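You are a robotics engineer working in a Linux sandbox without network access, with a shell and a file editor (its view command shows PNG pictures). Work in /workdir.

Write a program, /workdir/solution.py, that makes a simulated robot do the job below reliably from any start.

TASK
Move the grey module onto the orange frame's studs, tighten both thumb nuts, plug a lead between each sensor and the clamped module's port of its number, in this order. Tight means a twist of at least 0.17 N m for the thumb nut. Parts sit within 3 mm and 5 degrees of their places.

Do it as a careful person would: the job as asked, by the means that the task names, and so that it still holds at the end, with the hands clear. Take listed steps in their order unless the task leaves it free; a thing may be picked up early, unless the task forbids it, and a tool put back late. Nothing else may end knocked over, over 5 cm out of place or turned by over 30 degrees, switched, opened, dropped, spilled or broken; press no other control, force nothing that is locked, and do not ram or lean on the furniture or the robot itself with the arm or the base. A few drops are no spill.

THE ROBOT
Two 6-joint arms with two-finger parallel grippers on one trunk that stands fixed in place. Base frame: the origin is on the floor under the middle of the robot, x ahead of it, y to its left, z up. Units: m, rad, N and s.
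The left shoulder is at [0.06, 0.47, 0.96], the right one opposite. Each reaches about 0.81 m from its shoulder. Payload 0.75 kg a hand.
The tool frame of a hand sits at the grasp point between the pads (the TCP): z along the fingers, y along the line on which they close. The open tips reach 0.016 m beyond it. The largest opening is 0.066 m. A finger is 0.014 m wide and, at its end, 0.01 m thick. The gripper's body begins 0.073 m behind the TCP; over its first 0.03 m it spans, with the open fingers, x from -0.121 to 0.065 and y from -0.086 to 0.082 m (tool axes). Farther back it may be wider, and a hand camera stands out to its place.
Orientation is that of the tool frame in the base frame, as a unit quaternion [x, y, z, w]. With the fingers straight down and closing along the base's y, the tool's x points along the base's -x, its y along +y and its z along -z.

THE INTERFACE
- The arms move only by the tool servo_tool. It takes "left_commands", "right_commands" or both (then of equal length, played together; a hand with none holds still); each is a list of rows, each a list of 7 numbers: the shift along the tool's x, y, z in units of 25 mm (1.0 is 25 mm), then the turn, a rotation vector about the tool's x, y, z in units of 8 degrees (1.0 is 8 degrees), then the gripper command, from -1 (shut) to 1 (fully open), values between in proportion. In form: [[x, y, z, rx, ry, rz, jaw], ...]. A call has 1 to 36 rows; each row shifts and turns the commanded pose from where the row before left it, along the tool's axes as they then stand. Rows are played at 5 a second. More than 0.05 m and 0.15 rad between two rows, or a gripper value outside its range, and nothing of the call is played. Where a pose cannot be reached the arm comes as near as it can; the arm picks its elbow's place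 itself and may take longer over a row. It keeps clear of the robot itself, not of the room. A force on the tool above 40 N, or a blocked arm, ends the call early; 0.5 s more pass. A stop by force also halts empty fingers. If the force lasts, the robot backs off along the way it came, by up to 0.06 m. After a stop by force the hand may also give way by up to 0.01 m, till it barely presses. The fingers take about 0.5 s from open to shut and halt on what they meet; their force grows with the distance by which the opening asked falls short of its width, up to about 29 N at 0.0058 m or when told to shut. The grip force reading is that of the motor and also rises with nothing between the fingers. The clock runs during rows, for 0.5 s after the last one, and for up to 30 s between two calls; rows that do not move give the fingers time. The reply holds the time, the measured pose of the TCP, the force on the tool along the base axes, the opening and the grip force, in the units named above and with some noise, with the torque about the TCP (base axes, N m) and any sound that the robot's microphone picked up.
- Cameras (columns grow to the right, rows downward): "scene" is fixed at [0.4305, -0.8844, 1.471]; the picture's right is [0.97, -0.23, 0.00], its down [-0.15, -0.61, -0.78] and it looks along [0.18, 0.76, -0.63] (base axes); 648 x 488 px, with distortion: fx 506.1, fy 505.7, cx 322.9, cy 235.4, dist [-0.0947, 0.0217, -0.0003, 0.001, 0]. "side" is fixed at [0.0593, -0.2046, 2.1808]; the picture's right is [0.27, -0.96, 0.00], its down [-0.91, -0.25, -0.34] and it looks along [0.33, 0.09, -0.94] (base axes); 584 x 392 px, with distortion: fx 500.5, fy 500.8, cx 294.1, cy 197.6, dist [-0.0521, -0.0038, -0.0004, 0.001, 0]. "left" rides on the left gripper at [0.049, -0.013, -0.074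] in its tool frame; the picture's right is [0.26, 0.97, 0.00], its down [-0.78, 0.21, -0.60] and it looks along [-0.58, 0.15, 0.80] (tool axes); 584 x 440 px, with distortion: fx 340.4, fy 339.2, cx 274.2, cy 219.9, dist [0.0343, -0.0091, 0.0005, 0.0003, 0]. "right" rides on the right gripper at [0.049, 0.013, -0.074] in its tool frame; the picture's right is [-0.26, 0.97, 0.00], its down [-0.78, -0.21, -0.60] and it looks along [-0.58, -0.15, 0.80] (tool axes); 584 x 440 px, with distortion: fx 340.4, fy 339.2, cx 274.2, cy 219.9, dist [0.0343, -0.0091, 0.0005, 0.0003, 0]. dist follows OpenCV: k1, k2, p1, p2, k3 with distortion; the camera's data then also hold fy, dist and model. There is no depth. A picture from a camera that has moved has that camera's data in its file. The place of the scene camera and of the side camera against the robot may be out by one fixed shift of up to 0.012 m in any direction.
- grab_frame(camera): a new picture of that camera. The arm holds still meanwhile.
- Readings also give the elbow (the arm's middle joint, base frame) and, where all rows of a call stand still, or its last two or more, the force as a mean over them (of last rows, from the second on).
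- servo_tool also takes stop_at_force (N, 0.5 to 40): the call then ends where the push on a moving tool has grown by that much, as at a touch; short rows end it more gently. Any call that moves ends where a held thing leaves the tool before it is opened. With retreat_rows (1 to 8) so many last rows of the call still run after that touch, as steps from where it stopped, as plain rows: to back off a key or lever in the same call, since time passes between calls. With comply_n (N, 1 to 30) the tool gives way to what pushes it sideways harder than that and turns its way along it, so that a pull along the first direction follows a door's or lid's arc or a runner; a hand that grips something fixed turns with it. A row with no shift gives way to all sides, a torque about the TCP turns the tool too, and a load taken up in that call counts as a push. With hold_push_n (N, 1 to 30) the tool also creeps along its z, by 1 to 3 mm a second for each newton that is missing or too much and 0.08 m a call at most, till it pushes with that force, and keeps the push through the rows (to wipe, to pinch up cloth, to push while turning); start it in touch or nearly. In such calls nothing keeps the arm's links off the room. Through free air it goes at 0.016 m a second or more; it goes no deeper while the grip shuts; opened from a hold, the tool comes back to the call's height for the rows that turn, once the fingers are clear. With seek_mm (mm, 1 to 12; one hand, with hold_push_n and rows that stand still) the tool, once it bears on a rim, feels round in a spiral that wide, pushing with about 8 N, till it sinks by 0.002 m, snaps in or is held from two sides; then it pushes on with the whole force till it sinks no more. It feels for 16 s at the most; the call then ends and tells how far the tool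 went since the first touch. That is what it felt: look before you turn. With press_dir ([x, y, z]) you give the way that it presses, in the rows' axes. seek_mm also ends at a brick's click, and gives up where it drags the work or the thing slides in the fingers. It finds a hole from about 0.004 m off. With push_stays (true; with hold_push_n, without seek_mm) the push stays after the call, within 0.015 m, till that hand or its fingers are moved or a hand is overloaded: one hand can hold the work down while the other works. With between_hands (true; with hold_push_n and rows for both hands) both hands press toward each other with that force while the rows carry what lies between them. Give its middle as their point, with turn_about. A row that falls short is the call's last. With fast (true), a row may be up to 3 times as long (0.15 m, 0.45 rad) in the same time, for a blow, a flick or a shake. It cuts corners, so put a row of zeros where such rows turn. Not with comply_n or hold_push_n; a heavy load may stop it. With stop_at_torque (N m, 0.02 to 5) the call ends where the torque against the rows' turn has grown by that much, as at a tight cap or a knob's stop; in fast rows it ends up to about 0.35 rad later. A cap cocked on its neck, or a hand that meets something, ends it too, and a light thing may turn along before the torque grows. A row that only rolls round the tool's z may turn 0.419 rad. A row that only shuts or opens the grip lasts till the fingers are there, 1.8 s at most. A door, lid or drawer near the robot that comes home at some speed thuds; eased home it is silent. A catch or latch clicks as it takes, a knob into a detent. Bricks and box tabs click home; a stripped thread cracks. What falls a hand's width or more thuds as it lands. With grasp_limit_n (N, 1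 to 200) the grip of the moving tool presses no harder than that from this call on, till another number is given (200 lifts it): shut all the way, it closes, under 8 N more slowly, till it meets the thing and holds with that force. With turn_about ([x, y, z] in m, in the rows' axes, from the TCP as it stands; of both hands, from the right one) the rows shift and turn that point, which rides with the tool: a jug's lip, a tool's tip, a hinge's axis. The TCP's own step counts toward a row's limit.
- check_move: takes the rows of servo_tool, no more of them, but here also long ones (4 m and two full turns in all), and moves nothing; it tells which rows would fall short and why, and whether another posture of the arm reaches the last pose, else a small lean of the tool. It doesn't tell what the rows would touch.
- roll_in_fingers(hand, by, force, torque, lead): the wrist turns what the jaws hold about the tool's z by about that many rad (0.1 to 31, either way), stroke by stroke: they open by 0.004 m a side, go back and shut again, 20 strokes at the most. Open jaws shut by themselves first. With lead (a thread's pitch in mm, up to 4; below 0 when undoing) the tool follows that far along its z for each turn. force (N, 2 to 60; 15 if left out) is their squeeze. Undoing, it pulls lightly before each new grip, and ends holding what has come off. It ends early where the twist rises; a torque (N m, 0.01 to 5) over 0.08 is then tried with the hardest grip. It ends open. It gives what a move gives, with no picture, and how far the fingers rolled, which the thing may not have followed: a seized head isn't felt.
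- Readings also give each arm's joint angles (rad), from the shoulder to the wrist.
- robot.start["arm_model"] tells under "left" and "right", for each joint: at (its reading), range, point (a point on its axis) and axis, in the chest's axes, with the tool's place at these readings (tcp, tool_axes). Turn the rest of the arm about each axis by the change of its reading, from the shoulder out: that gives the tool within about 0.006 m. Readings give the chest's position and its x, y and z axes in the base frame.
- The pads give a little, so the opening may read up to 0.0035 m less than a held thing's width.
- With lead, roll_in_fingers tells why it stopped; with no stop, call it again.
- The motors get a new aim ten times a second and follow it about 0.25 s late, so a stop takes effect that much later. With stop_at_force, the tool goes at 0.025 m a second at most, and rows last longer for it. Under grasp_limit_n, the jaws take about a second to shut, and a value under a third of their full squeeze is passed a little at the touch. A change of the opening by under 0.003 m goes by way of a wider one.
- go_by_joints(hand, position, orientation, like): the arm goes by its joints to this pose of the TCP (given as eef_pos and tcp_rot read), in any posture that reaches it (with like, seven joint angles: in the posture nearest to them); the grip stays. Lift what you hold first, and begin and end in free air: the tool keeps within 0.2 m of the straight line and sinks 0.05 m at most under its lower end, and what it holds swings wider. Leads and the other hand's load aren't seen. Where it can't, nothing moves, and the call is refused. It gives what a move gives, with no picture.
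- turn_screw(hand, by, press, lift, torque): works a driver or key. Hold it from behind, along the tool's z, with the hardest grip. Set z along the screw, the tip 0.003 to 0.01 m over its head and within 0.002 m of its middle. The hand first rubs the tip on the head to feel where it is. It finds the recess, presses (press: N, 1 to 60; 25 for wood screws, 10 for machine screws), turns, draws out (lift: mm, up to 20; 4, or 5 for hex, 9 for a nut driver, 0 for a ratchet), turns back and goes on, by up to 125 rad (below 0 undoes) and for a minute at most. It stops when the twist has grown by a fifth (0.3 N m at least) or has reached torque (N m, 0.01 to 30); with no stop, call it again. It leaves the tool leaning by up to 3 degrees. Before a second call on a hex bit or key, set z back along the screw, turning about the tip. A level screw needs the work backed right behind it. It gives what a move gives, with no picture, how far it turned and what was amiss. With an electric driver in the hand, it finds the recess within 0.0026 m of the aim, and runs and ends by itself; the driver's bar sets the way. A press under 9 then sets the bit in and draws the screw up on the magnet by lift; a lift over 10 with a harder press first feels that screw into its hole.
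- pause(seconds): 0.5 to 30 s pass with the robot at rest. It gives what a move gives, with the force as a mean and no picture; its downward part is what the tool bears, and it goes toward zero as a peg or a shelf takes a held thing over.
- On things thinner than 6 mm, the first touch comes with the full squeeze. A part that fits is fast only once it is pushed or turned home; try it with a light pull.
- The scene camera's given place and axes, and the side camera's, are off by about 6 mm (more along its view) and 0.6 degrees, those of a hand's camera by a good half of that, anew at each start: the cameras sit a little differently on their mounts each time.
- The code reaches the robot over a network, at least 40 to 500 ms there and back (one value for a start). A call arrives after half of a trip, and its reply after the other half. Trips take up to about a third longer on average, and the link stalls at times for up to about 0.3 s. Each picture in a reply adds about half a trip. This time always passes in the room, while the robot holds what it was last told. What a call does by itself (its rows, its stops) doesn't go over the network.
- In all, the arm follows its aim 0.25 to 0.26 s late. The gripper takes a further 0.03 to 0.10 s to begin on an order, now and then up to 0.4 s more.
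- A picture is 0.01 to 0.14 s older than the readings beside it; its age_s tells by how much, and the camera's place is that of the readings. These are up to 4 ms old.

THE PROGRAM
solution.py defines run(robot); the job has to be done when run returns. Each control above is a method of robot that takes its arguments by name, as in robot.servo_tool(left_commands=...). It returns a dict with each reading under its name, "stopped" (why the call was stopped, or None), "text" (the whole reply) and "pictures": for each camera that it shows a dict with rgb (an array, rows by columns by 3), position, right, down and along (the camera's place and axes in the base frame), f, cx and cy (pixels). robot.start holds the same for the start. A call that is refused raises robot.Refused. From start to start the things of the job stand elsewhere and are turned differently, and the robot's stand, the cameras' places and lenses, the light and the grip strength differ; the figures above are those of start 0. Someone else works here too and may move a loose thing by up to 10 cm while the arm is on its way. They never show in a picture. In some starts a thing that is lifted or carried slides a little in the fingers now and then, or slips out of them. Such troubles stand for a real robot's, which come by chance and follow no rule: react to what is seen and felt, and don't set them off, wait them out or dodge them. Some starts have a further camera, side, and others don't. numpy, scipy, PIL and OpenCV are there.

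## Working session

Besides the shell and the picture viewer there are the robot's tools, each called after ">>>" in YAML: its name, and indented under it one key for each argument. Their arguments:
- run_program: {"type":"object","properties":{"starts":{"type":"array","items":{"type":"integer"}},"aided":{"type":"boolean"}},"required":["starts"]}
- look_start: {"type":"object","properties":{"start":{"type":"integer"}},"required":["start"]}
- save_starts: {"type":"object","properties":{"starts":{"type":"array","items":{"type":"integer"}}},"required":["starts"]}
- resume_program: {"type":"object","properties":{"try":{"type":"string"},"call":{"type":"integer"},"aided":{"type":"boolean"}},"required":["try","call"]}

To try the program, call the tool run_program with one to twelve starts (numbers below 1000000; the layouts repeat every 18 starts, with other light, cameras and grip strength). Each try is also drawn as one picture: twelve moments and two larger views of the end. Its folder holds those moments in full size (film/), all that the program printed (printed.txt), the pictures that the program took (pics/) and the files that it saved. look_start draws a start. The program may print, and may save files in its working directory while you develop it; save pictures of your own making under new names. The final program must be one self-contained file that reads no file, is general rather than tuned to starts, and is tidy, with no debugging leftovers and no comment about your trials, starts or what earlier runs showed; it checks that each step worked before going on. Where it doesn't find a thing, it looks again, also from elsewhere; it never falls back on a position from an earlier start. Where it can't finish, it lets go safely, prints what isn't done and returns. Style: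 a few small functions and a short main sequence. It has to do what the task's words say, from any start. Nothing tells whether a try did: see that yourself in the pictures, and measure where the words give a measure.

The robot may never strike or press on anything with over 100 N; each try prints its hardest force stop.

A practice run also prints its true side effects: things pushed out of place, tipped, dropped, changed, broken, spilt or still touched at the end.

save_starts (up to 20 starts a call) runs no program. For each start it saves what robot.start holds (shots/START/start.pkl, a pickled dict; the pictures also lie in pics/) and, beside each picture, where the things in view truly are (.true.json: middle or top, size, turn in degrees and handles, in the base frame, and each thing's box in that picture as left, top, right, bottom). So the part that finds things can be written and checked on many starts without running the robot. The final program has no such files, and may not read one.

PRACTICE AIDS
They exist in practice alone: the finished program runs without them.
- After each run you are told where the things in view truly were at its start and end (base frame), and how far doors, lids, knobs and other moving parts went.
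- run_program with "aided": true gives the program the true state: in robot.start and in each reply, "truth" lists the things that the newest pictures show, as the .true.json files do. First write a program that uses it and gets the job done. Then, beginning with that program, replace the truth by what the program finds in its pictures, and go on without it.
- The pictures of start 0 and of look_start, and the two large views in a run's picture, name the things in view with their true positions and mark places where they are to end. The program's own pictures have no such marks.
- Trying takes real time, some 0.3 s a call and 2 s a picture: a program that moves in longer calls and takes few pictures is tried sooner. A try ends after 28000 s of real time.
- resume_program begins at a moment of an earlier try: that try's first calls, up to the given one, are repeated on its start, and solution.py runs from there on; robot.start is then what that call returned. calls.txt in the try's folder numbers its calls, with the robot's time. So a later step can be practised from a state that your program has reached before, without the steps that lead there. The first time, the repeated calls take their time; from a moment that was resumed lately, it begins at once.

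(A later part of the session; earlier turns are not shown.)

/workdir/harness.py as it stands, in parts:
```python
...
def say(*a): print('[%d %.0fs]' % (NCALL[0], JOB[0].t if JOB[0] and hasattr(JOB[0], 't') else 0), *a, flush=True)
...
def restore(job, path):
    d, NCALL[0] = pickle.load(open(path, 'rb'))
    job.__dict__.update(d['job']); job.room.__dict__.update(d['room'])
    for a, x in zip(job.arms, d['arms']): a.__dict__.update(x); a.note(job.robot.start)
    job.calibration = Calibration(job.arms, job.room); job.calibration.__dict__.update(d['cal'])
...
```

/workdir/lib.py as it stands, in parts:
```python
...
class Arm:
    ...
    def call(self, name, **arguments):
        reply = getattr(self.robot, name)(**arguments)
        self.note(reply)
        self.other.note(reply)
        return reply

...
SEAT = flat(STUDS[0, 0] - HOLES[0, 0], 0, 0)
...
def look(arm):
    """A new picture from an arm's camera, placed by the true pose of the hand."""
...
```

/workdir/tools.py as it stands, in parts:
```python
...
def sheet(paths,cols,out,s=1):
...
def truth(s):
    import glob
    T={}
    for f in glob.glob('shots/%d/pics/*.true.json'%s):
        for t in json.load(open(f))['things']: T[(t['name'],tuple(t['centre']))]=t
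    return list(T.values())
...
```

```bash
cd /workdir; cat src/50_sight.py src/55_find.py src/60_job.py src/62_module.py
```

```text
# ---------------------------------------------------------------- looking, and measuring the arms against the frame


def mounting(side):
    """Pose of a hand's camera in its tool, as built."""
    R = np.array([[.2555 * side, .9668, 0], [-.776, .205 * side, -.5965], [-.5767, .1524 * side, .8026]]).T
    return pose(Rotation.from_matrix(R).as_matrix(), (.0485, -.013 * side, -.074))


def look(arm):
    """A new picture from an arm's camera, placed by the true pose of the hand."""
    view = View(arm.robot.grab_frame(camera=arm.hand)['pictures'][arm.hand])
    view.arm, view.reading, view.rounding, view.gape = arm, arm.reading, arm.rounding, arm.width
    view.T = arm.pose @ arm.lens
    for hull in finger_hulls(arm.width):
        view.cover(apply(inv(arm.lens), hull))
    return view


def measure_lens(arm, views):
    """Finds how the camera sits on the hand from where it sees the fingers."""
    steps, built = [], mounting(arm.side)
    for view in views:
        bare = View.__new__(View)
        bare.__dict__.update(view.__dict__, T=np.eye(4), free=np.ones_like(view.free))
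        fit = Fit([bare], lambda eye: finger_edges(view.gape), inv(built), spread(.004, .005), (25, 16, 10, 6, 4, 3, 2, 2))
        steps.append((fit.support, gap(inv(fit.T), built)))
    best = max(support for support, _ in steps)
    return nudged(built, np.median([step for support, step in steps if support > .9 * best], 0))


def best_pose(arm, poses, costs=0., margin=.015, opening=None, alone=False):
    """Index of the pose that is reached best, or None; clear of things, joints off their limits, little travel."""
    qs = np.array([arm.joints_for(T) for T in poses]).reshape(-1, 6)
    cost = costs + 4 * np.maximum(.3 - slack(qs), 0) + .05 * np.abs(qs - arm.joints).sum(1)
    for k in np.argsort(cost):
        if slack(qs[k]) > 0 and arm.clearance(qs[k], opening, alone)[0] > margin:
            return k
    return None


def face(arm, target, distance, turn=0., tilt=25 * DEG, roll=0.):
    """Points a hand's camera at a target, as near to the given way (turn: off the line from the shoulder) as it can."""
    aim = mounting(arm.side)[:3, 3], unit([-.36, .1 * arm.side, .93])
    changes = np.array(list(itertools.product((0, -20, 20, -40, 40), (0, 12, -12, 25, 40), (0, -40, 40, 90, -90), (0, 20, 40))))
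    poses = []
    for more_turn, more_tilt, more_roll, farther in changes:
        R = leaning(heading(target - arm.shoulder) + turn + more_turn * DEG, tilt + more_tilt * DEG, roll + more_roll * DEG)
        poses.append(pose(R, target - R @ (aim[0] + aim[1] * distance * (1 + farther / 100))))
    k = best_pose(arm, poses, np.abs(changes) @ [.01, .015, .005, .02], margin=.035)
    if k is None:
        raise Trouble('the %s camera cannot be brought to bear' % arm.hand)
    arm.move(poses[k])
    return look(arm)


def overhead(view, z, centre, half, step):
    """Grid of points on a level plane; rows run along x, columns along y."""
    xs, ys = (np.arange(c - h, c + h, step) for c, h in zip(centre, np.broadcast_to(half, 2)))
    return np.stack(np.broadcast_arrays(xs[:, None], ys, z), -1)


def matches(features, seen, grid, pattern, radius, yaws, count):
    """Best (score, pose) of a pattern, a function of a part's own x and y, on a map of features."""
    step = grid[1, 0, 0] - grid[0, 0, 0]
    x, y = np.mgrid[-int(radius / step):int(radius / step) + 1, -int(radius / step):int(radius / step) + 1] * step
    maps = np.atleast_3d(features * (seen if features.ndim == 2 else seen[..., None])).astype(np.float32)
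    scores = []
    for yaw in yaws:
        kernel = np.atleast_3d(pattern(x * np.cos(yaw) + y * np.sin(yaw), y * np.cos(yaw) - x * np.sin(yaw)))
        kernel = kernel.astype(np.float32) / np.abs(kernel).sum(dtype=np.float32)
        scores.append(sum(cv2.filter2D(maps[..., k], -1, kernel[..., k], borderType=cv2.BORDER_CONSTANT)
                          for k in range(maps.shape[2])))
    scores, found, near = np.array(scores), [], max(2, int(radius / step / 3))
    for _ in range(count):
        a, i, j = np.unravel_index(scores.argmax(), scores.shape)
        found.append((scores[a, i, j], flat(*grid[i, j], yaws[a])))
        scores[np.abs(wrap(yaws - yaws[a])) < 1, max(i - near, 0):i + near + 1, max(j - near, 0):j + near + 1] = -9
    return found


def inside(x, y, hx, hy):
    return (np.abs(x) < hx) & (np.abs(y) < hy)


def orange(view):
    r, g, b = np.moveaxis(view.rgb.astype(np.float32), 2, 0)
    return ((r > 1.45 * b + 12) & (r > 1.15 * g) & (r > .4 * view.white)).astype(np.float32)


def frame_pattern(x, y):
    plate = 2. * inside(x, y, *PLATE) - inside(x, y, *(PLATE + .04))
    return plate - 3. * sum(inside(x + .066, y - sensor[1], .03, .016) for sensor in SENSORS)


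def fit_frame(view, guess, covariance, rough=(18, 12, 8, 5)):
    start = Fit([view], lambda eye: frame_edges(eye, False), guess, covariance, rough).T if rough else None
    return Fit([view], frame_edges, guess, covariance, (4, 3, 2, 2), start)


def find_frame(view, centre=(.5, 0, .78), half=.4):
    """The frame's fit in a view whose camera may be some degrees out."""
    grid = overhead(view, centre[2], centre[:2], half, .005)
    colour, seen = view.sample(2 * orange(view) - 1, grid)
    found = matches(colour, seen, grid, frame_pattern, .24, np.arange(0, 360, 6) * DEG, 4)
    fit = max((fit_frame(view, T, spread(.03, .07)) for _, T in found), key=lambda f: f.support)
    return fit if fit.support > 110 and fit.share > .6 else None


class Calibration:
    """Joint offsets and camera mounts of both arms, and the frame's pose, from all sightings of the frame."""

    PRIOR = np.r_[np.tile(np.r_[[1.2 * DEG] * 3, [2.5 * DEG] * 3, [.6 * MM] * 3, [.15 * DEG] * 3], 2), 1, 1, 1, 1]

    def __init__(self, arms, room):
        self.arms, self.room, self.sightings, self.state = arms, room, [], np.zeros(28)
        self.lenses = [arm.lens for arm in arms]

    def predict(self, state, k, reading, rounding):
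        own = state[12 * k:12 * k + 12]
        hand = shifted(self.arms[k].tool_at(reading + own[:6]), rounding)
        return hand @ nudged(self.lenses[k], own[6:]), flat(*state[24:])

    def add(self, view, fit):
        if not self.sightings:
            self.state[24:] = *fit.T[:3, 3], heading(fit.T[:3, 0])
        lever = np.eye(6)
        lever[:3, 3:] = np.cross(fit.T[:3, 3] - view.T[:3, 3], np.eye(3)).T * -1
        noise = inv(fit.information + 1e3 * np.eye(6)) + lever @ spread(.35 * MM, .07 * DEG) @ lever.T
        self.sightings = self.sightings[-39:] + [(self.arms.index(view.arm), view.reading, view.rounding,
                                                  inv(view.T) @ fit.T, np.linalg.cholesky(inv(noise)).T)]

    def solve(self):
        for _ in range(3):
            H, b = np.diag(self.PRIOR ** -2.), -np.r_[self.state[:24], np.zeros(4)] / self.PRIOR ** 2
            for k, reading, rounding, C, weight in self.sightings:
                def miss(state):
                    camera, frame = self.predict(state, k, reading, rounding)
                    return weight @ gap(camera @ C, frame)
                r, J = miss(self.state), np.zeros((6, 28))
                for i in [*range(12 * k, 12 * k + 12), *range(24, 28)]:
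                    J[:, i] = (miss(self.state + 1e-5 * np.eye(28)[i]) - r) / 1e-5
                trust = 1 / (1 + r @ r / 20) if len(self.sightings) > 6 else 1
                H, b = H + trust * J.T @ J, b - trust * J.T @ r
            self.state += np.linalg.solve(H, b)
        for k, arm in enumerate(self.arms):
            arm.offsets = self.state[12 * k:12 * k + 6].copy()
            arm.lens = nudged(self.lenses[k], self.state[12 * k + 6:12 * k + 12])
        self.room.set_frame(flat(*self.state[24:]))


# ---------------------------------------------------------------- finding the loose things


def best_fit(views, model, guesses, covariance, reaches=(8, 5, 3, 2)):
    return max((Fit(views, model, T, covariance, reaches) for T in guesses), key=lambda fit: fit.support)


def contrast(view, grid, size):
    """Brightness on a grid against that of the surroundings, and where it is seen."""
    grey, seen = view.sample(view.channels[..., 0], grid)
    sigma = size / (grid[1, 0, 0] - grid[0, 0, 0])
    weight = seen.astype(np.float32)
    around = cv2.GaussianBlur(grey * weight, (0, 0), sigma) / (cv2.GaussianBlur(weight, (0, 0), sigma) + 1e-4)
    return np.clip((grey - around) / (around + .1), -.6, .6), seen


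def module_pattern(x, y):
    ports = [np.hypot(x - px, y - py) for px, py, _ in PORTS]
    label = inside(x + .01535, y, .008, .062) * 1.
    body = inside(x, y, *BODY[1][:2]) * .25 - inside(x, y, *np.add(BODY[1][:2], .012)) * .25
    pattern = label - .45 * inside(x + .01535, y, .018, .07) + body + sum(1. * (r < .008) - 3.5 * (r < .0043) for r in ports)
    return pattern + .3 * inside(x, y, *BODY[1][:2])


def find_module(view, z, centre, half):
    """Fit of the module standing at height z near the centre, or None."""
    grid = overhead(view, z + BODY[1][2], centre[:2], np.add(half, .08), .002)
    found = matches(*contrast(view, grid, .03), grid, module_pattern, .085, np.arange(0, 360, 5) * DEG, 6)
    loose = spread([.006, .006, .002], [.01, .01, .06])
    fit = best_fit([view], module_edges, [shifted(T, -BODY[1][2] * Z) for _, T in found], loose)
    fit = best_fit([view], module_edges, [fit.T, fit.T @ flat(0, 0, 0, np.pi)], loose)
    return fit if fit.support > 90 and fit.share > .55 else None


# ---------------------------------------------------------------- the job


class Job:
    """The two arms and all that they have learnt."""

    def __init__(self, robot):
        self.robot, self.room = robot, Room()
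        self.left, self.right = self.arms = [Arm(robot, hand, self.room) for hand in SIDE]
        self.left.other, self.right.other = self.right, self.left
        for arm in self.arms:
            arm.lens = mounting(arm.side)
        self.calibration = None


def park(arm):
    arm.move(pose(leaning(0, 0), arm.shoulder + [.24, -.06 * arm.side, .08]))


def first_sight(job):
    """Finds the frame from high up and measures the cameras' mounts on the way."""
    for arm in job.arms:
        park(arm)
    for target, roll in itertools.product(((.48, 0, .78), (.45, .15, .78), (.45, -.15, .78)), (0, 2.4)):
        views = []
        for arm in job.arms:
            views.append([look(arm), face(arm, np.array(target), .4, roll=roll)])
            park(arm)
            arm.lens = measure_lens(arm, views[-1])
        for arm, (_, view) in zip(job.arms, views):
            view.T = shifted(arm.tool_at(view.reading), view.rounding) @ arm.lens
        found = [(view, fit) for _, view in views if (fit := find_frame(view))]
        if found:
            return found
    raise Trouble('the orange frame is nowhere to be seen')


def survey(job):
    """Learns where the frame is, and how far each joint's reading is off, by looking at it from many sides."""
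    found = first_sight(job)
    job.calibration = calibration = Calibration(job.arms, job.room)
    for view, fit in found:
        calibration.add(view, fit)
    calibration.solve()
    job.room.depth = job.room.frame[0, 3] + PLATE[0] + .02
    for arm in job.arms:
        good = 0
        for turn, tilt, roll, distance in ((0, 20, 0, .26), (30, 15, 80, .24), (-30, 55, 140, .24), (35, 60, -140, .22),
                                           (0, 30, -70, .2), (-25, 45, 0, .2), (20, 35, 40, .3), (-20, 25, -30, .3)):
            view = face(arm, job.room.frame[:3, 3], distance, turn * DEG, tilt * DEG, roll * DEG)
            fit = find_frame(view, job.room.frame[:3, 3], .3)
            if fit:
                calibration.add(view, fit)
                calibration.solve()
                good += 1
            if good == 6:
                break
        if good < 4:
            raise Trouble('the %s camera does not make out the frame' % arm.hand)
        park(arm)


# ---------------------------------------------------------------- the module

MODULE_BALLS = np.array([(0, y, .026, .029) for y in (-.045, -.015, .015, .045)]
                        + [(x, y, .003, .006) for x in (-.02, .02) for y in (-.117, -.085, .085, .117)])


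def search_places(job, arm, near=None):
    """Points to look at: round where a thing was last, then all over the arm's part of the table."""
    last = [] if near is None else [(*near[:2], job.room.table)]
    sweep = [(x, y * arm.side, job.room.table) for x, y in ((.42, .3), (.6, .33), (.56, .16), (.36, .14), (.45, .5))]
    return np.array(last + sweep + [job.room.frame[:3, 3]])


def from_above(arm, point, distance, attempt=0):
    return face(arm, np.asarray(point), distance, (0, .5, -.5)[attempt % 3], 32 * DEG, (2.6, -2.6)[attempt % 2] * arm.side)


def place_module(room, T):
    room.put('module', T, *BODY)
    room.put('flange', T, FLANGE * [-1, -1, 0], FLANGE)


def locate_module(job, near=None):
    """Pose of the module, wherever it stands on the table or the frame."""
    arms = job.arms if near is None or near[1] > job.room.frame[1, 3] - .02 else job.arms[::-1]
    for arm in arms:
        park(arm.other)
        for attempt, point in enumerate(search_places(job, arm, near)):
            view = from_above(arm, point, .33, attempt)
            for z in (job.room.table, job.room.frame[2, 3]):
                rough = find_module(view, z, point, .22)
                if rough:
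                    place_module(job.room, rough.T)
                    close = from_above(arm, rough.T[:3, 3], .22, attempt)
                    fit = find_module(close, z, rough.T[:3, 3], .05)
                    if fit:
                        T = Fit([close], module_edges, fit.T, spread(.01, .1), (3, 2, 2)).T
                        place_module(job.room, T)
                        return T
    raise Trouble('the module is nowhere to be seen')


def module_grips():
    """Tool poses in the module's axes that take its body across the width, and what each costs."""
    grips, costs = [], []
    for tilt, way, roll, along in itertools.product(np.r_[0:40:10, 40:61:5] * DEG, (1, -1), (0, np.pi), np.arange(5) * .0125):
        R = leaning(way * np.pi / 2, tilt, roll)
        grips.append(pose(R, np.array([0, -way * along, .025 + .004 * np.sin(tilt)]) - .008 * R[:, 2]))
        costs.append(.6 * tilt ** 2 + 25 * along)
    return grips, np.array(costs)


def grip_costs(job, arm, grips, T):
    """For each grip, what it costs this arm to come down on the module at T; infinite where it cannot."""
    boxes = dict(job.room.boxes)
    place_module(job.room, T)
    qs = np.array([[arm.joints_for(shifted(T @ G, lift * Z)) for G in grips] for lift in (0, .03, .06)])
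    room = np.min([arm.clearance(q, WIDEST, alone=True) for q in qs], 0)
    job.room.boxes = boxes
    free = slack(qs).min(0)
    smooth = np.abs(qs[0] - qs[2]).max(1) < .8
    return np.where((free > .02) & (room > .0015) & smooth, 4 * np.maximum(.25 - free, 0), np.inf)


def module_plan(job, T):
    """The next carry (arm, grip, where to): to the studs, or to a stop from which an arm can get it there."""
    frame, (grips, costs) = job.room.frame, module_grips()
    stops = [frame @ flat(.008, y, 0) for y in (.05, .02, -.02)]
    stops += [flat(*T[:3, 3], heading(T[:3, 0]) + turn) for turn in (1.5, -1.5)]
    places = [T, frame @ SEAT] + stops
    table = np.array([[grip_costs(job, arm, grips, place) for place in places] for arm in job.arms])
    legs = table[:, :, None] + table[:, None] + costs + .7
    onward = np.r_[np.inf, 0, legs[:, 2:, 1].min((0, 2))]
    onward[2:] = np.minimum(onward[2:], (legs[:, 2:, 2:].min((0, 3)) + onward[2:]).min(1))
    total = legs[:, 0] + onward[:, None]
    if not np.isfinite(total.min()):
        raise Trouble('no grip gets the module to the studs')
    k, goal, grip = np.unravel_index(total.argmin(), total.shape)
    return job.arms[k], grips[grip], places[goal], goal == 1


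def pick_module(job, arm, T, grip):
    """True when the module has been lifted."""
    arm.grip(WIDEST)
    arm.move(shifted(T @ grip, .055 * Z))
    arm.settle(shifted(T @ grip, .045 * Z), within=2 * MM, tries=3)
    arm.slide(T @ grip)
    if arm.settle(T @ grip, within=2 * MM, tries=3) < 5 * MM:
        arm.grip(0., grasp_limit_n=200)
    if abs(arm.width - 2 * BODY[1][0]) > .005:
        arm.grip(WIDEST)
        arm.slide(shifted(arm.pose, .06 * Z))
        return False
    for name in ('module', 'flange'):
        job.room.boxes.pop(name, None)
    arm.load = np.c_[apply(inv(grip), MODULE_BALLS[:, :3]), MODULE_BALLS[:, 3]]
    arm.slide(shifted(arm.pose, .07 * Z))
    return True


def held_module(job, arm, view, grip):
    """The grip on the module as a picture shows it, or None."""
    guess = arm.pose @ inv(grip)
    guesses = [arm.pose @ pose(about(1, a * DEG)) @ inv(grip) for a in (0, 4, -4, 9, -9, 15, -15)]
    fit = best_fit([view], module_edges, guesses, spread(.006, .06), (14, 9, 6, 4, 3, 2))
    return inv(fit.T) @ arm.pose if fit.support > 70 and fit.share > .45 else None
```

```bash
cd /workdir; cat harness.py build.py off.py e2.py e3.py t8.py; cat runs/011_start4/printed.txt; tail -25 runs/011_start4/calls.txt; sed -n 60,85p runs/010_start4/calls.txt
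```

```text
import pickle, time, traceback, sys, os
np.set_printoptions(precision=2, suppress=True, linewidth=170)
LOG, TAG, JOB, NCALL = [], [''], [None], [0]
def tag(t): TAG[0] = t
def say(*a): print('[%d %.0fs]' % (NCALL[0], JOB[0].t if JOB[0] and hasattr(JOB[0], 't') else 0), *a, flush=True)
def mmdeg(g): return np.round(g * np.r_[[1000] * 3, [57.3] * 3], 1)
_look = look
def look(arm):
    v = _look(arm)
    LOG.append(dict(tag=TAG[0], hand=arm.hand, n=NCALL[0], jpg=cv2.imencode('.png', v.rgb)[1], focal=v.focal, centre=v.centre, dist=v.dist, T=v.T, reading=v.reading,
                    rounding=v.rounding, gape=v.gape, lens=arm.lens, offsets=arm.offsets, pose=arm.pose, frame=arm.room.frame, truth=JOB[0].truth if JOB[0] else None))
    return v
class Spy:
    def __init__(s, robot): s.robot, s.start, s.Refused = robot, robot.start, robot.Refused
    def __getattr__(s, name):
        def call(**k):
            r = getattr(s.robot, name)(**k); NCALL[0] += 1
            if JOB[0]:
                JOB[0].t = r.get('time', getattr(JOB[0], 't', 0))
                if 'truth' in r: JOB[0].truth = r['truth']
            if name != 'grab_frame':
                x = extra(r)
                if x: say(name, {a: b for a, b in k.items() if 'commands' not in a}, '|', x)
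            return r
        return call
def extra(r): return ' / '.join(l for l in r['text'].split('\n') if not l.startswith(('time', 'left_', 'right_', 'chest', 'left joints', 'right joints', 'stops so far')))
def checkpoint(job, name):
    rb = job.robot; job.robot = None
    for a in job.arms: a.robot = None
    pickle.dump((job, NCALL[0]), open('ck_%s.pkl' % name, 'wb')) if False else pickle.dump((flatten(job), NCALL[0]), open('ck_%s.pkl' % name, 'wb'))
    job.robot = rb
    for a in job.arms: a.robot = rb
    say('CHECKPOINT', name, 'call', NCALL[0])
def flatten(job):
    c = job.calibration
    return dict(job={k: v for k, v in job.__dict__.items() if k not in ('robot', 'room', 'left', 'right', 'arms', 'calibration')}, room=job.room.__dict__,
                arms=[{k: v for k, v in a.__dict__.items() if k not in ('robot', 'room', 'other')} for a in job.arms],
                cal={k: v for k, v in c.__dict__.items() if k not in ('arms', 'room')})
def restore(job, path):
    d, NCALL[0] = pickle.load(open(path, 'rb'))
    job.__dict__.update(d['job']); job.room.__dict__.update(d['room'])
    for a, x in zip(job.arms, d['arms']): a.__dict__.update(x); a.note(job.robot.start)
    job.calibration = Calibration(job.arms, job.room); job.calibration.__dict__.update(d['cal'])
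def run(robot):
    job = JOB[0] = Job(Spy(robot)); job.truth = job.truth0 = robot.start.get('truth'); t0 = time.process_time()
    try: experiment(job)
    except Exception: print(traceback.format_exc()[-1500:])
    finally:
        pickle.dump(LOG, open('log.pkl', 'wb')); say('cpu', round(time.process_time() - t0))
"""build.py [dev_file]: joins src/*.py into solution.py (dev: plus harness and experiment)"""
import glob,sys
s=''.join(open(f).read() for f in sorted(glob.glob('/workdir/src/*.py')))
open('/workdir/lib.py','w').write(s)
if len(sys.argv)>1: s+='\n\n'+open('/workdir/harness.py').read()+'\n\n'+open(sys.argv[1]).read()
open('/workdir/solution.py','w').write(s)
import pickle, os, glob
os.system('python3 /workdir/build.py --lib') if False else None
exec(''.join(open(f).read() for f in sorted(glob.glob('/workdir/src/*.py'))))
from tools import sheet, lab
np.set_printoptions(precision=2, suppress=True, linewidth=170)
def mmdeg(g): return np.round(g * np.r_[[1000] * 3, [57.3] * 3], 1)
def views(run, tag=None):
    V = []
    for e in pickle.load(open('/workdir/runs/%s/log.pkl' % run, 'rb')):
        if tag and not e['tag'].startswith(tag): continue
        T = e['T']
        v = View(dict(rgb=cv2.imdecode(e['jpg'], 1), f=e['focal'][0], fy=e['focal'][1], cx=e['centre'][0], cy=e['centre'][1], dist=e['dist'], right=T[:3, 0], down=T[:3, 1], along=T[:3, 2], position=T[:3, 3]))
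        v.e = e; v.gape = e['gape']
        for hull in finger_hulls(e['gape']): v.cover(apply(inv(e['lens']), hull))
        V.append(v)
    return V
def draw(v, fits=(), s=1, text='', mask=False, gamma=1):
    im = v.rgb[..., ::-1].copy()
    if gamma != 1: im = (255 * (im / 255.) ** gamma).astype(np.uint8)
    if mask: im[v.free == 0] = im[v.free == 0] // 2 + np.uint8([0, 0, 70])
    im = cv2.resize(im, None, fx=s, fy=s, interpolation=cv2.INTER_CUBIC)
    for model, T in fits:
        C = inv(v.T) @ T; P, n, o, w = match_edges(v, C, model(inv(C)[:3, 3]), 2)
        for p, oo, ww in zip(v.pixels(P), o, w):
            cv2.circle(im, tuple(np.int32(((p + .5) * s - .5) * 8)), 9, (0, 255, 0) if abs(oo) < 1 and ww > .3 else (255, 0, 255), -1, cv2.LINE_AA, 3)
    cv2.putText(im, str(text), (5, 20), 0, .6, (0, 255, 255), 2)
    return im
def crop(v, im, point, half, s=1):
    u = v.project(np.array(point)) * s; return cv2.getRectSubPix(im, (int(2 * half * s),) * 2, (float(u[0]), float(u[1])))
def experiment(job):
    s = int(os.getcwd().split('start')[-1].split('_')[0])
    restore(job, '/workdir/runs/009_start%d/ck_survey.pkl' % s); F = job.room.frame
    tag('locate'); T = locate_module(job); say('module', T[:3, 3] * 1000, rotvec(T[:3, :3]) * 57.3)
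    while True:
        arm, grip, place, last = module_plan(job, T); park(arm.other)
        say(arm.hand, 'grip', grip[:3, 3] * 1000, grip[:3, 2], last)
        tag('pick'); ok = pick_module(job, arm, T, grip); say('picked', ok, arm.width, arm.force); look(arm)
        if not ok: return
        arm.move(shifted(place @ grip, .04 * Z), .6)
        tag('held')
        far = apply(shifted(place, .04 * Z), [0, -.06 * arm.side, .01])
        for lift in (.04, .017):
            arm.settle(shifted(place @ grip, lift * Z), point=apply(inv(grip), [0, 0, 0]))
            v = from_above(arm.other, far, .2) if lift == .04 else look(arm.other)
            f = fit_frame(v, F, spread(.004, .02), (6,)); say('frame', mmdeg(gap(f.T, F)), int(f.support))
            g = held_module(job, arm, v, grip)
            if g is not None:
                say('grip change', mmdeg(gap(inv(g), inv(grip))), 'module vs place', mmdeg(gap(arm.pose @ inv(g), place))); grip = g
        if last:
            arm.settle(shifted(place @ grip, .016 * Z), point=apply(inv(grip), [0, 0, 0]), within=.8 * MM)
            say('hover', mmdeg(gap(arm.pose @ inv(grip), place)), arm.force); checkpoint(job, 'hover')
        for z in (.01, .004, -.002, -.006) if last else (.003, -.004):
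            arm.slide(shifted(place @ grip, z * Z), .25, free=False); say(z, mmdeg(gap(arm.pose @ inv(grip), place)), arm.force)
        v = look(arm.other); g = held_module(job, arm, v, grip); say('seen', mmdeg(gap(arm.pose @ inv(g), place)))
        arm.grip(WIDEST); arm.load = np.zeros((0, 4)); arm.slide(shifted(arm.pose, .07 * Z)); place_module(job.room, place)
        v = look(arm.other); f = Fit([v], module_edges, place, spread(.006, .06)); say('released', mmdeg(gap(f.T, place)), int(f.support)); T = f.T
        if last: break
    park(arm); park(arm.other); checkpoint(job, 'module')
def experiment(job):
    restore(job, '/workdir/runs/010_start4/ck_hover.pkl'); F = job.room.frame; arm = job.left; place = F @ SEAT
    v = look(arm.other); grip = inv(place) @ shifted(arm.pose, -.016 * Z); grip = held_module(job, arm, v, grip)
    now = lambda: mmdeg(gap(arm.pose @ inv(grip), place))
    for off, mode in (((0, 0), 'push'), ((.002, .001), 'seek'), ((-.002, .002), 'seek'), ((.0015, 0), 'comply'), ((0, .0015), 'push')):
        arm.settle(shifted(place @ grip, [*off, .018]), point=apply(inv(grip), [0, 0, 0]), within=.8 * MM); say(mode, 'hover', now(), arm.force)
        down = (arm.pose[:3, :3].T @ -Z).round(4).tolist(); t = job.t
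        if mode == 'seek': arm.play([arm.aim] * 2, hold_push_n=8, seek_mm=4, press_dir=down)
        if mode == 'push': arm.play([arm.aim] * 15, hold_push_n=8, press_dir=down)
        if mode == 'comply': arm.slide(shifted(place @ grip, [*off, -.01]), .25, free=False, comply_n=2)
        say('   after', now(), arm.force, 'dt', round(job.t - t, 1))
        v = look(arm.other); g = held_module(job, arm, v, grip); say('   seen', mmdeg(gap(arm.pose @ inv(g), place)))
        arm.aim = arm.reading
        arm.slide(shifted(arm.pose, .02 * Z)); say('   up', now(), arm.force)
from off import *; from tools import load, truth
import time
FR={0:(.549,-.039),1:(.552,-.047),2:(.497,.042),3:(.506,-.103),4:(.454,-.002),5:(.408,-.058),6:(.498,-.1),7:(.448,-.006),8:(.445,-.098),9:(.549,0),10:(.45,0),11:(.45,.052),12:(.546,-.051),13:(.551,.003),14:(.445,-.056),15:(.445,.052),16:(.511,.031),17:(.499,-.105)}
class R: pass
def mk(s):
    r=R(); r.start=load(s); job=Job(r); job.room.set_frame(flat(*FR[s],.782)); job.room.depth=FR[s][0]+.12; return job
if __name__=='__main__':
  for s in range(18):
    job=mk(s); t=[t for t in truth(s) if 'module' in t['name']][0]; T=flat(*t['centre'][:2],.74,np.radians(t['yaw']+90)); out=[]
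    for k in range(3):
        try: arm,G,P,last=module_plan(job,T)
        except Trouble as e: out.append('FAIL'); break
        out.append((arm.hand,'tilt',round(np.degrees(between(G[:3,2],-Z))),'camdown' if G[2,0]<0 else 'camup','y',round((G[1,3]+.008*G[1,2])*1000),'to',(inv(job.room.frame)@P)[:2,3].round(2).tolist(),'slack',round(float(slack(arm.joints_for(P@G))),2))); T=P
        if last: break
    print(s,*out)
[76 228s] push hover [ 0.6  0.2 18.2 -0.1 -0.1  0.2] [ 14.2 -11.9  -1.8]
[77 232s]    after [ 6.9 -4.7  4.4 -1.8 -1.8  0.5] [-3.   3.6  9.2] dt 3.9
[78 232s]    seen [ 0.9 -1.1  1.1  0.  -0.3 -0.1]
[79 234s]    up [ 5.6 -4.6 21.9 -1.9 -1.7  0.2] [-0.3  1.4 -4.1]
[85 239s] seek hover [ 0.6  2.  18.5  0.3 -0.  -0.2] [ 3.3 -1.8 -1.6]
[86 259s] servo_tool {'hold_push_n': 8, 'seek_mm': 4, 'press_dir': [0.5276, -0.0131, 0.8494]} | the left tool went since the first touch: [-0.0004, -0.0009, -0.0001]
[86 259s]    after [ 8.4 -2.5  4.7 -2.3 -2.2 -0.2] [-5.6  3.   6.9] dt 19.3
Traceback (most recent call last):
ValueError: not enough values to unpack (expected 2, got 0)

During handling of the above exception, another exception occurred:

Traceback (most recent call last):
  File "solution.py", line 1000, in run
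    try: experiment(job)
         ~~~~~~~~~~^^^^^
  File "solution.py", line 1017, in experiment
    v = look(arm.other); g = held_module(job, arm, v, grip); say('   seen', mmdeg(gap(arm.pose @ inv(g), place)))
                                                                                                 ~~~^^^
numpy.linalg.LinAlgError: 0-dimensional array given. Array must be at least two-dimensional

[87 259s] cpu 1
63 211.3 s servo_tool
64 217.6 s servo_tool
65 217.9 s grab_frame
66 219.4 s servo_tool
67 220.3 s servo_tool
68 221.2 s servo_tool
69 221.3 s grab_frame
70 222.7 s servo_tool
71 222.9 s grab_frame
72 224.2 s servo_tool
73 225.1 s servo_tool
74 226.0 s servo_tool
75 226.9 s servo_tool
76 227.9 s servo_tool
77 231.8 s servo_tool
78 232.0 s grab_frame
79 233.5 s servo_tool
80 234.5 s servo_tool
81 235.5 s servo_tool
82 236.4 s servo_tool
83 237.3 s servo_tool
84 238.3 s servo_tool
85 239.3 s servo_tool
86 258.6 s servo_tool
87 258.8 s grab_frame
60 203.2 s servo_tool
61 209.7 s servo_tool
62 210.6 s servo_tool
63 211.6 s servo_tool
64 218.0 s servo_tool
65 218.2 s grab_frame
66 219.7 s servo_tool
67 220.7 s servo_tool
68 221.6 s servo_tool
69 221.8 s grab_frame
70 223.1 s servo_tool
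71 224.3 s servo_tool
72 225.4 s servo_tool
73 227.0 s servo_tool
74 228.5 s servo_tool
75 228.8 s grab_frame
76 230.3 s servo_tool
77 232.3 s servo_tool
78 232.5 s grab_frame
79 240.7 s servo_tool
80 241.6 s servo_tool
81 247.8 s servo_tool
```

```bash
cd /workdir; ls runs/011_start4 runs/011_start4/film runs/011_start4/pics | head -60; cat runs/010_start4/printed.txt; cat tools.py
```

```text
runs/011_start4:
calls.txt
film
film.png
log.pkl
pics
printed.txt
solution.py

runs/011_start4/film:
00_160s.png
01_173s.png
02_173s.png
03_183s.png
04_194s.png
05_209s.png
06_209s.png
07_220s.png
08_232s.png
09_259s.png
10_259s.png
11_259s.png

runs/011_start4/pics:
096_right.json
096_right.png
103_right.json
103_right.png
114_right.json
114_right.png
[50 176s] module [317.75 244.45 741.81] [-0.16 -0.06 -0.25]
[51 179s] left grip [-0.    4.   33.93] [ 0.   -0.5  -0.87] True
[58 195s] picked True 0.0559 [ -0.1  -0.5 -10.6]
[65 218s] frame [-0.8 -0.2 -0.1  0.1  0.   0. ] 181
[65 218s] grip change [ 0.6 -0.7  0.2 -0.1  0.1 -0. ] module vs place [ 1.1  0.5 40.3  0.3 -0.2  0.1]
[69 222s] frame [ 0.2  0.  -0.   0.1 -0.1 -0.2] 193
[69 222s] grip change [-0.1  1.  -0.   0.   0.1  0.4] module vs place [ 1.  -0.  16.   0.1 -0.  -0.3]
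[70 223s] hover [ 0.1  0.2 16.4  0.2  0.1 -0.4] [ 13.2 -11.3  -7.6]
[70 223s] CHECKPOINT hover call 70
[71 224s] 0.01 [ 1.4 -1.  14.4 -0.4 -0.4  0. ] [ 6.  -5.2  1.5]
[72 225s] 0.004 [ 1.5 -1.2 14.1 -0.6 -0.5 -0.1] [ 5.8 -2.8  5.6]
[73 227s] -0.002 [ 1.6 -1.4 14.  -0.6 -0.7 -0. ] [-3.4  6.2  9.1]
[74 228s] -0.006 [ 1.6 -1.5 14.  -0.6 -0.6 -0.1] [-16.   17.3  10.5]
[75 228s] seen [ 0.8 -1.3 13.6  0.  -0.2  0. ]
[78 232s] released [ 0.4  0.   0.9 -0.2 -0.1 -0. ] 146
[81 248s] CHECKPOINT module call 81
[81 248s] cpu 5
import cv2, numpy as np, json, pickle
def up(path, box=None, s=3, out='v/a.png'):
    im=cv2.imread(path)
    if box: im=im[box[1]:box[3],box[0]:box[2]]
    cv2.imwrite(out,cv2.resize(im,None,fx=s,fy=s,interpolation=cv2.INTER_CUBIC))
def sheet(paths,cols,out,s=1):
    ims=[cv2.imread(p) if isinstance(p,str) else p for p in paths]
    h=max(i.shape[0] for i in ims); w=max(i.shape[1] for i in ims)
    rows=(len(ims)+cols-1)//cols
    S=np.zeros((rows*h,cols*w,3),np.uint8)
    for k,i in enumerate(ims):
        S[k//cols*h:k//cols*h+i.shape[0],k%cols*w:k%cols*w+i.shape[1]]=i
    if s!=1: S=cv2.resize(S,None,fx=s,fy=s,interpolation=cv2.INTER_AREA if s<1 else cv2.INTER_CUBIC)
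    cv2.imwrite(out,S)
def load(s): return pickle.load(open('shots/%d/start.pkl'%s,'rb'))
def KD(p): return np.array([[p['f'],0,p['cx']],[0,p['fy'],p['cy']],[0,0,1.]]),np.array(p['dist'],float)
def Rc(p): return np.array([p['right'],p['down'],p['along']]).T
def proj(p,X):
    K,D=KD(p); Xc=(np.asarray(X,float).reshape(-1,3)-p['position'])@Rc(p)
    return cv2.projectPoints(Xc,np.zeros(3),np.zeros(3),K,D)[0].reshape(-1,2)
def topview(p,z,x0=0.15,x1=0.85,y0=-0.55,y1=0.55,res=0.001):
    xs=np.arange(x1,x0,-res); ys=np.arange(y1,y0,-res)
    X,Y=np.meshgrid(xs,ys,indexing='ij')
    uv=proj(p,np.stack([X,Y,np.full_like(X,z)],-1)).reshape(X.shape+(2,)).astype(np.float32)
    return cv2.remap(p['rgb'],uv[...,0],uv[...,1],cv2.INTER_LINEAR)
def truth(s):
    import glob
    T={}
    for f in glob.glob('shots/%d/pics/*.true.json'%s):
        for t in json.load(open(f))['things']: T[(t['name'],tuple(t['centre']))]=t
    return list(T.values())
def pics(run): return [e for e in pickle.load(open('runs/%s/log.pkl'%run,'rb')) if e['kind']=='pic']
def lab(im,t):
    im=np.ascontiguousarray(im[...,::-1]); cv2.putText(im,str(t),(5,22),0,0.7,(0,255,255),2); return im
```

View /workdir/runs/011_start4/film.png

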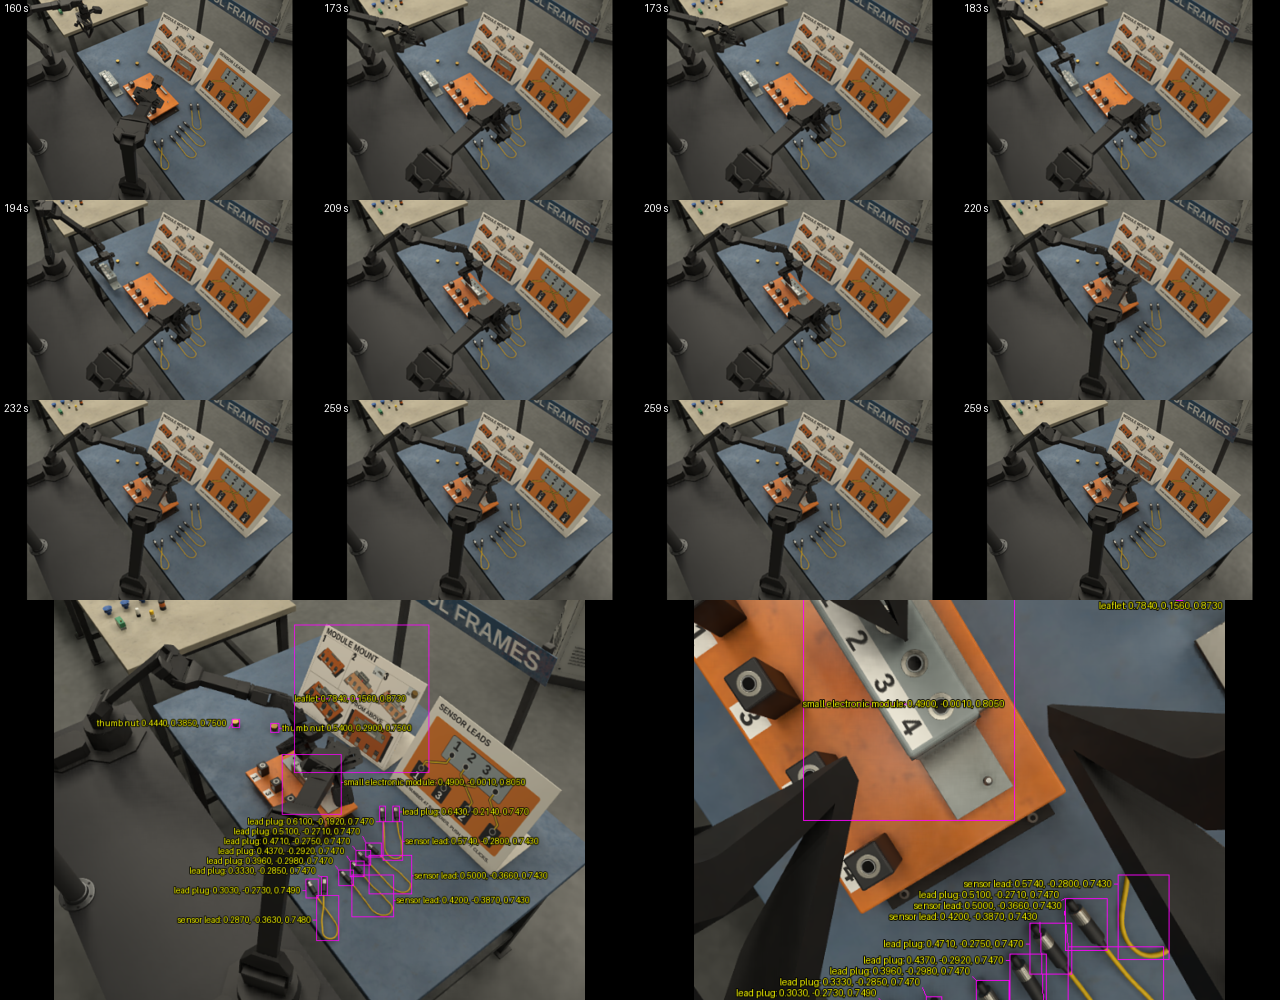

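```bash
cd /workdir; python3 -c "
from tools import *
import glob
sheet(['runs/011_start4/pics/096_right.png','runs/011_start4/pics/103_right.png','runs/011_start4/film/07_220s.png', sorted(glob.glob('runs/010_start4/pics/*right.png'))[1]],2,'v/a.png')
print(sorted(glob.glob('runs/010_start4/pics/*.png')))
"; diff runs/011_start4/solution.py runs/010_start4/solution.py | head -30
```

```text
['runs/010_start4/pics/067_left.png', 'runs/010_start4/pics/069_left.png', 'runs/010_start4/pics/080_left.png', 'runs/010_start4/pics/087_right.png', 'runs/010_start4/pics/092_right.png', 'runs/010_start4/pics/098_right.png', 'runs/010_start4/pics/101_right.png']
1007,1019c1007,1034
<     restore(job, '/workdir/runs/010_start4/ck_hover.pkl'); F = job.room.frame; arm = job.left; place = F @ SEAT
<     v = look(arm.other); grip = inv(place) @ shifted(arm.pose, -.016 * Z); grip = held_module(job, arm, v, grip)
<     now = lambda: mmdeg(gap(arm.pose @ inv(grip), place))
<     for off, mode in (((0, 0), 'push'), ((.002, .001), 'seek'), ((-.002, .002), 'seek'), ((.0015, 0), 'comply'), ((0, .0015), 'push')):
<         arm.settle(shifted(place @ grip, [*off, .018]), point=apply(inv(grip), [0, 0, 0]), within=.8 * MM); say(mode, 'hover', now(), arm.force)
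<         down = (arm.pose[:3, :3].T @ -Z).round(4).tolist(); t = job.t
<         if mode == 'seek': arm.play([arm.aim] * 2, hold_push_n=8, seek_mm=4, press_dir=down)
<         if mode == 'push': arm.play([arm.aim] * 15, hold_push_n=8, press_dir=down)
<         if mode == 'comply': arm.slide(shifted(place @ grip, [*off, -.01]), .25, free=False, comply_n=2)
<         say('   after', now(), arm.force, 'dt', round(job.t - t, 1))
<         v = look(arm.other); g = held_module(job, arm, v, grip); say('   seen', mmdeg(gap(arm.pose @ inv(g), place)))
<         arm.aim = arm.reading
<         arm.slide(shifted(arm.pose, .02 * Z)); say('   up', now(), arm.force)
---
>     s = int(os.getcwd().split('start')[-1].split('_')[0])
>     restore(job, '/workdir/runs/009_start%d/ck_survey.pkl' % s); F = job.room.frame
>     tag('locate'); T = locate_module(job); say('module', T[:3, 3] * 1000, rotvec(T[:3, :3]) * 57.3)
>     while True:
>         arm, grip, place, last = module_plan(job, T); park(arm.other)
>         say(arm.hand, 'grip', grip[:3, 3] * 1000, grip[:3, 2], last)
>         tag('pick'); ok = pick_module(job, arm, T, grip); say('picked', ok, arm.width, arm.force); look(arm)
>         if not ok: return
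>         arm.move(shifted(place @ grip, .04 * Z), .6)
>         tag('held')
>         far = apply(shifted(place, .04 * Z), [0, -.06 * arm.side, .01])
>         for lift in (.04, .017):
>             arm.settle(shifted(place @ grip, lift * Z), point=apply(inv(grip), [0, 0, 0]))
>             v = from_above(arm.other, far, .2) if lift == .04 else look(arm.other)
>             f = fit_frame(v, F, spread(.004, .02), (6,)); say('frame', mmdeg(gap(f.T, F)), int(f.support))
```

View /workdir/v/a.png

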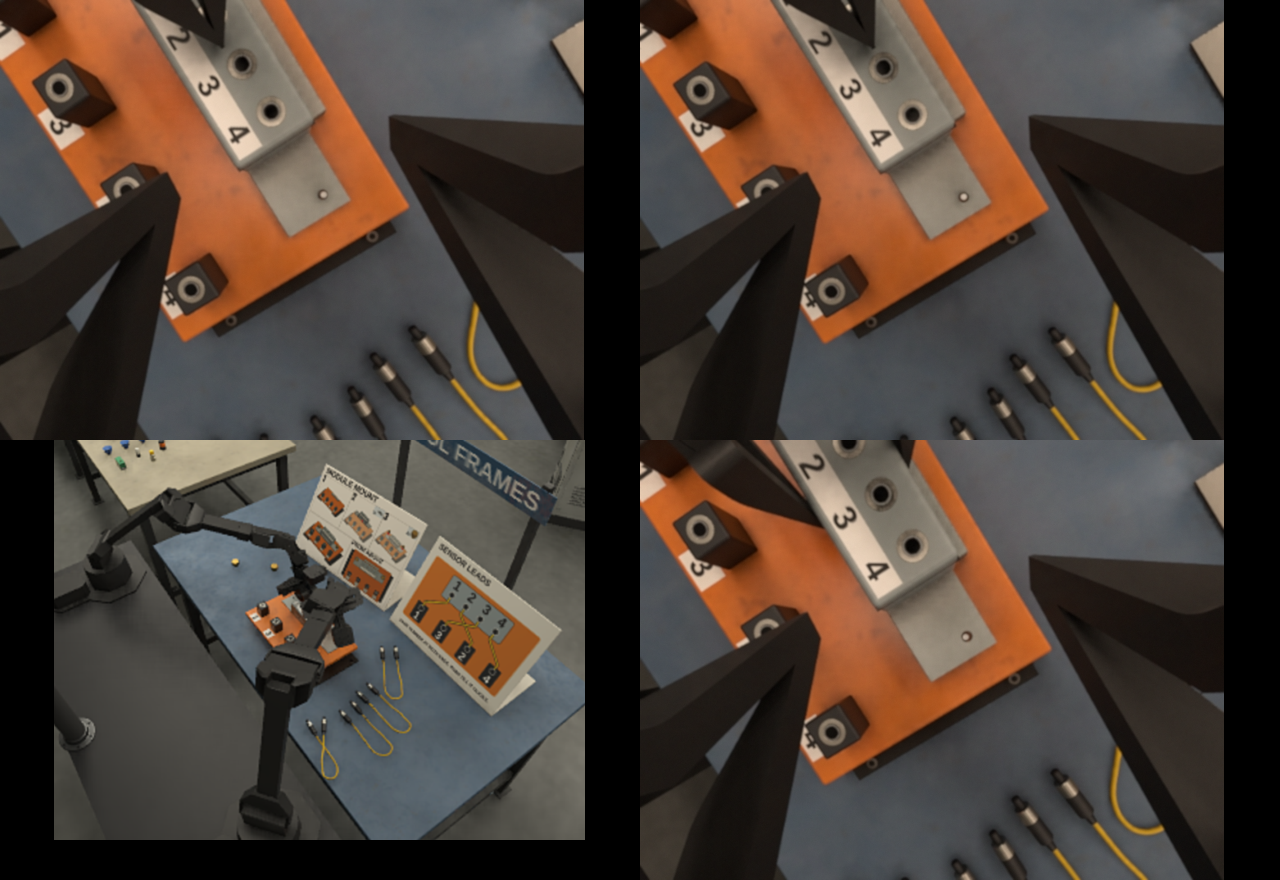

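```bash
cd /workdir; cat > e5.py <<'E'
def experiment(job):
    restore(job, '/workdir/runs/010_start4/ck_hover.pkl'); F = job.room.frame; arm = job.left; place = F @ SEAT
    say('width', arm.width, job.robot.start['text'][-600:])
    r = arm.call('pause', seconds=1); say(arm.width)
    v = look(arm.other)
E
python3 build.py e5.py
```

```text
(no output)
```

>>> resume_program:
  try: "010_start4"
  call: 70
  aided: true

```text
start 4: the program ran to its end; ended at 225 s after 2 calls; force stops 0; side effects: none; picture: runs/013_start4/film.png
truly, at the start (base frame, m): small electronic module middle [0.314, 0.247, 0.763], turned -90.0 degrees; thumb nut middle [0.444, 0.385, 0.75], turned -88.0 degrees; thumb nut middle [0.54, 0.29, 0.75], turned -38.0 degrees; sensor lead middle [0.287, -0.363, 0.748]; lead plug middle [0.303, -0.273, 0.749], turned -22.0 degrees; lead plug middle [0.333, -0.285, 0.747], turned -37.0 degrees; sensor lead middle [0.42, -0.387, 0.743]; lead plug middle [0.396, -0.298, 0.747], turned 3.0 degrees; lead plug middle [0.437, -0.292, 0.747], turned 3.0 degrees; sensor lead middle [0.5, -0.366, 0.743]; lead plug middle [0.471, -0.275, 0.747], turned -178.0 degrees; lead plug middle [0.51, -0.271, 0.747], turned -175.0 degrees; sensor lead middle [0.574, -0.28, 0.743]; lead plug middle [0.61, -0.192, 0.747], turned 142.0 degrees; lead plug middle [0.643, -0.214, 0.747], turned 145.0 degrees
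truly, at the end (base frame, m): small electronic module middle [0.49, 0.0, 0.805], turned -90.0 degrees; thumb nut middle [0.444, 0.385, 0.75], turned -88.0 degrees; thumb nut middle [0.54, 0.29, 0.75], turned -38.0 degrees; sensor lead middle [0.287, -0.363, 0.748]; lead plug middle [0.303, -0.273, 0.749], turned -22.0 degrees; lead plug middle [0.333, -0.285, 0.747], turned -37.0 degrees; sensor lead middle [0.42, -0.387, 0.743]; lead plug middle [0.396, -0.298, 0.747], turned 3.0 degrees; lead plug middle [0.437, -0.292, 0.747], turned 3.0 degrees; sensor lead middle [0.5, -0.366, 0.743]; lead plug middle [0.471, -0.275, 0.747], turned -178.0 degrees; lead plug middle [0.51, -0.271, 0.747], turned -175.0 degrees; sensor lead middle [0.574, -0.28, 0.743]; lead plug middle [0.61, -0.192, 0.747], turned 142.0 degrees; lead plug middle [0.643, -0.214, 0.747], turned 145.0 degrees; leaflet middle [0.784, 0.156, 0.873], turned -82.0 degrees
[70 223s] width 0.0002 force: 26.3
left_joint angles: [0.719, 0.937, 0.0, 0.883, 0.415, 1.014, -1.047]
left_elbow: [0.2672, 0.2851, 1.0915]
right_eef_pos: [0.4796, -0.0953, 0.9412]
right_tcp_rot: [0.772, 0.576, 0.239, -0.122]
right_force: [-7.1, -5.5, 0.0]
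right_wrist_torque: [-0.04, 0.02, 0.07]
right_gripper_width: 0.0658
right_gripper_force: 0.1
right_joint angles: [0.646, 0.447, 0.0, 1.442, 0.337, 0.787, 2.321]
right_elbow: [0.2044, -0.3581, 1.2076]
left joints allow a turn about the tool's z of: [1.92, -4.014]
chest position: [-0.0001, 0.0001, 0.96]
chest axes: [[1.0, 0.0, 0.0], [0.0, 1.0, 0.0], [0.0, 0.0, 1.0]]
[71 224s] 0.0002
[72 224s] cpu 0
```

```bash
cd /workdir; cat > e5.py <<'E'
def experiment(job):
    restore(job, '/workdir/runs/010_start4/ck_hover.pkl'); F = job.room.frame; arm = job.left; place = F @ SEAT
    say('width', arm.width, job.robot.start['time'], [t['centre'] for t in job.truth['things'] if 'module' in t['name']] if isinstance(job.truth, dict) else str(job.truth)[:600])
    for k in range(6):
        r = arm.call('pause', seconds=5); say(arm.width)
    v = look(arm.other)
E
python3 build.py e5.py
```

```text
(no output)
```

>>> resume_program:
  try: "010_start4"
  call: 69
  aided: true

```text
start 4: the program ran to its end; ended at 256 s after 7 calls; force stops 0; side effects: mod unit is still touched; picture: runs/014_start4/film.png
truly, at the start (base frame, m): small electronic module middle [0.314, 0.247, 0.763], turned -90.0 degrees; thumb nut middle [0.444, 0.385, 0.75], turned -88.0 degrees; thumb nut middle [0.54, 0.29, 0.75], turned -38.0 degrees; sensor lead middle [0.287, -0.363, 0.748]; lead plug middle [0.303, -0.273, 0.749], turned -22.0 degrees; lead plug middle [0.333, -0.285, 0.747], turned -37.0 degrees; sensor lead middle [0.42, -0.387, 0.743]; lead plug middle [0.396, -0.298, 0.747], turned 3.0 degrees; lead plug middle [0.437, -0.292, 0.747], turned 3.0 degrees; sensor lead middle [0.5, -0.366, 0.743]; lead plug middle [0.471, -0.275, 0.747], turned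 -178.0 degrees; lead plug middle [0.51, -0.271, 0.747], turned -175.0 degrees; sensor lead middle [0.574, -0.28, 0.743]; lead plug middle [0.61, -0.192, 0.747], turned 142.0 degrees; lead plug middle [0.643, -0.214, 0.747], turned 145.0 degrees
truly, at the end (base frame, m): small electronic module middle [0.493, -0.002, 0.83], turned -90.0 degrees; thumb nut middle [0.444, 0.385, 0.75], turned -88.0 degrees; thumb nut middle [0.54, 0.29, 0.75], turned -38.0 degrees; sensor lead middle [0.287, -0.363, 0.748]; lead plug middle [0.303, -0.273, 0.749], turned -22.0 degrees; lead plug middle [0.333, -0.285, 0.747], turned -37.0 degrees; sensor lead middle [0.42, -0.387, 0.743]; lead plug middle [0.396, -0.298, 0.747], turned 3.0 degrees; lead plug middle [0.437, -0.292, 0.747], turned 3.0 degrees; sensor lead middle [0.5, -0.366, 0.743]; lead plug middle [0.471, -0.275, 0.747], turned -178.0 degrees; lead plug middle [0.51, -0.271, 0.747], turned -175.0 degrees; sensor lead middle [0.574, -0.28, 0.743]; lead plug middle [0.61, -0.192, 0.747], turned 142.0 degrees; lead plug middle [0.643, -0.214, 0.747], turned 145.0 degrees; leaflet middle [0.784, 0.156, 0.873], turned -82.0 degrees
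[70 223s] width 0.0559 221.0 [{'name': 'small electronic module', 'centre': [0.49, 0.0, 0.82], 'size': [0.244, 0.056, 0.046], 'yaw': -90.0, 'tilt': 0, 'foot_top_z': [0.796, 0.843]}, {'name': 'thumb nut', 'centre': [0.444, 0.385, 0.75], 'size': [0.024, 0.024, 0.02], 'yaw': -88.0, 'tilt': 0, 'foot_top_z': [0.74, 0.76]}, {'name': 'thumb nut', 'centre': [0.54, 0.29, 0.75], 'size': [0.024, 0.024, 0.02], 'yaw': -38.0, 'tilt': 0, 'foot_top_z': [0.74, 0.76]}, {'name': 'sensor lead', 'centre': [0.287, -0.363, 0.748], 'corners': [[0.318, -0.306, 0.747], [0.301, -0.299, 0.747], [0.253, -0.406, 0.75], [0.278, -0.414, 0.744]], 'top_z'
[71 227s] 0.0559
[72 232s] 0.0559
[73 238s] 0.0559
[74 244s] 0.0559
[75 250s] 0.0559
[76 256s] 0.0559
[77 256s] cpu 0
```

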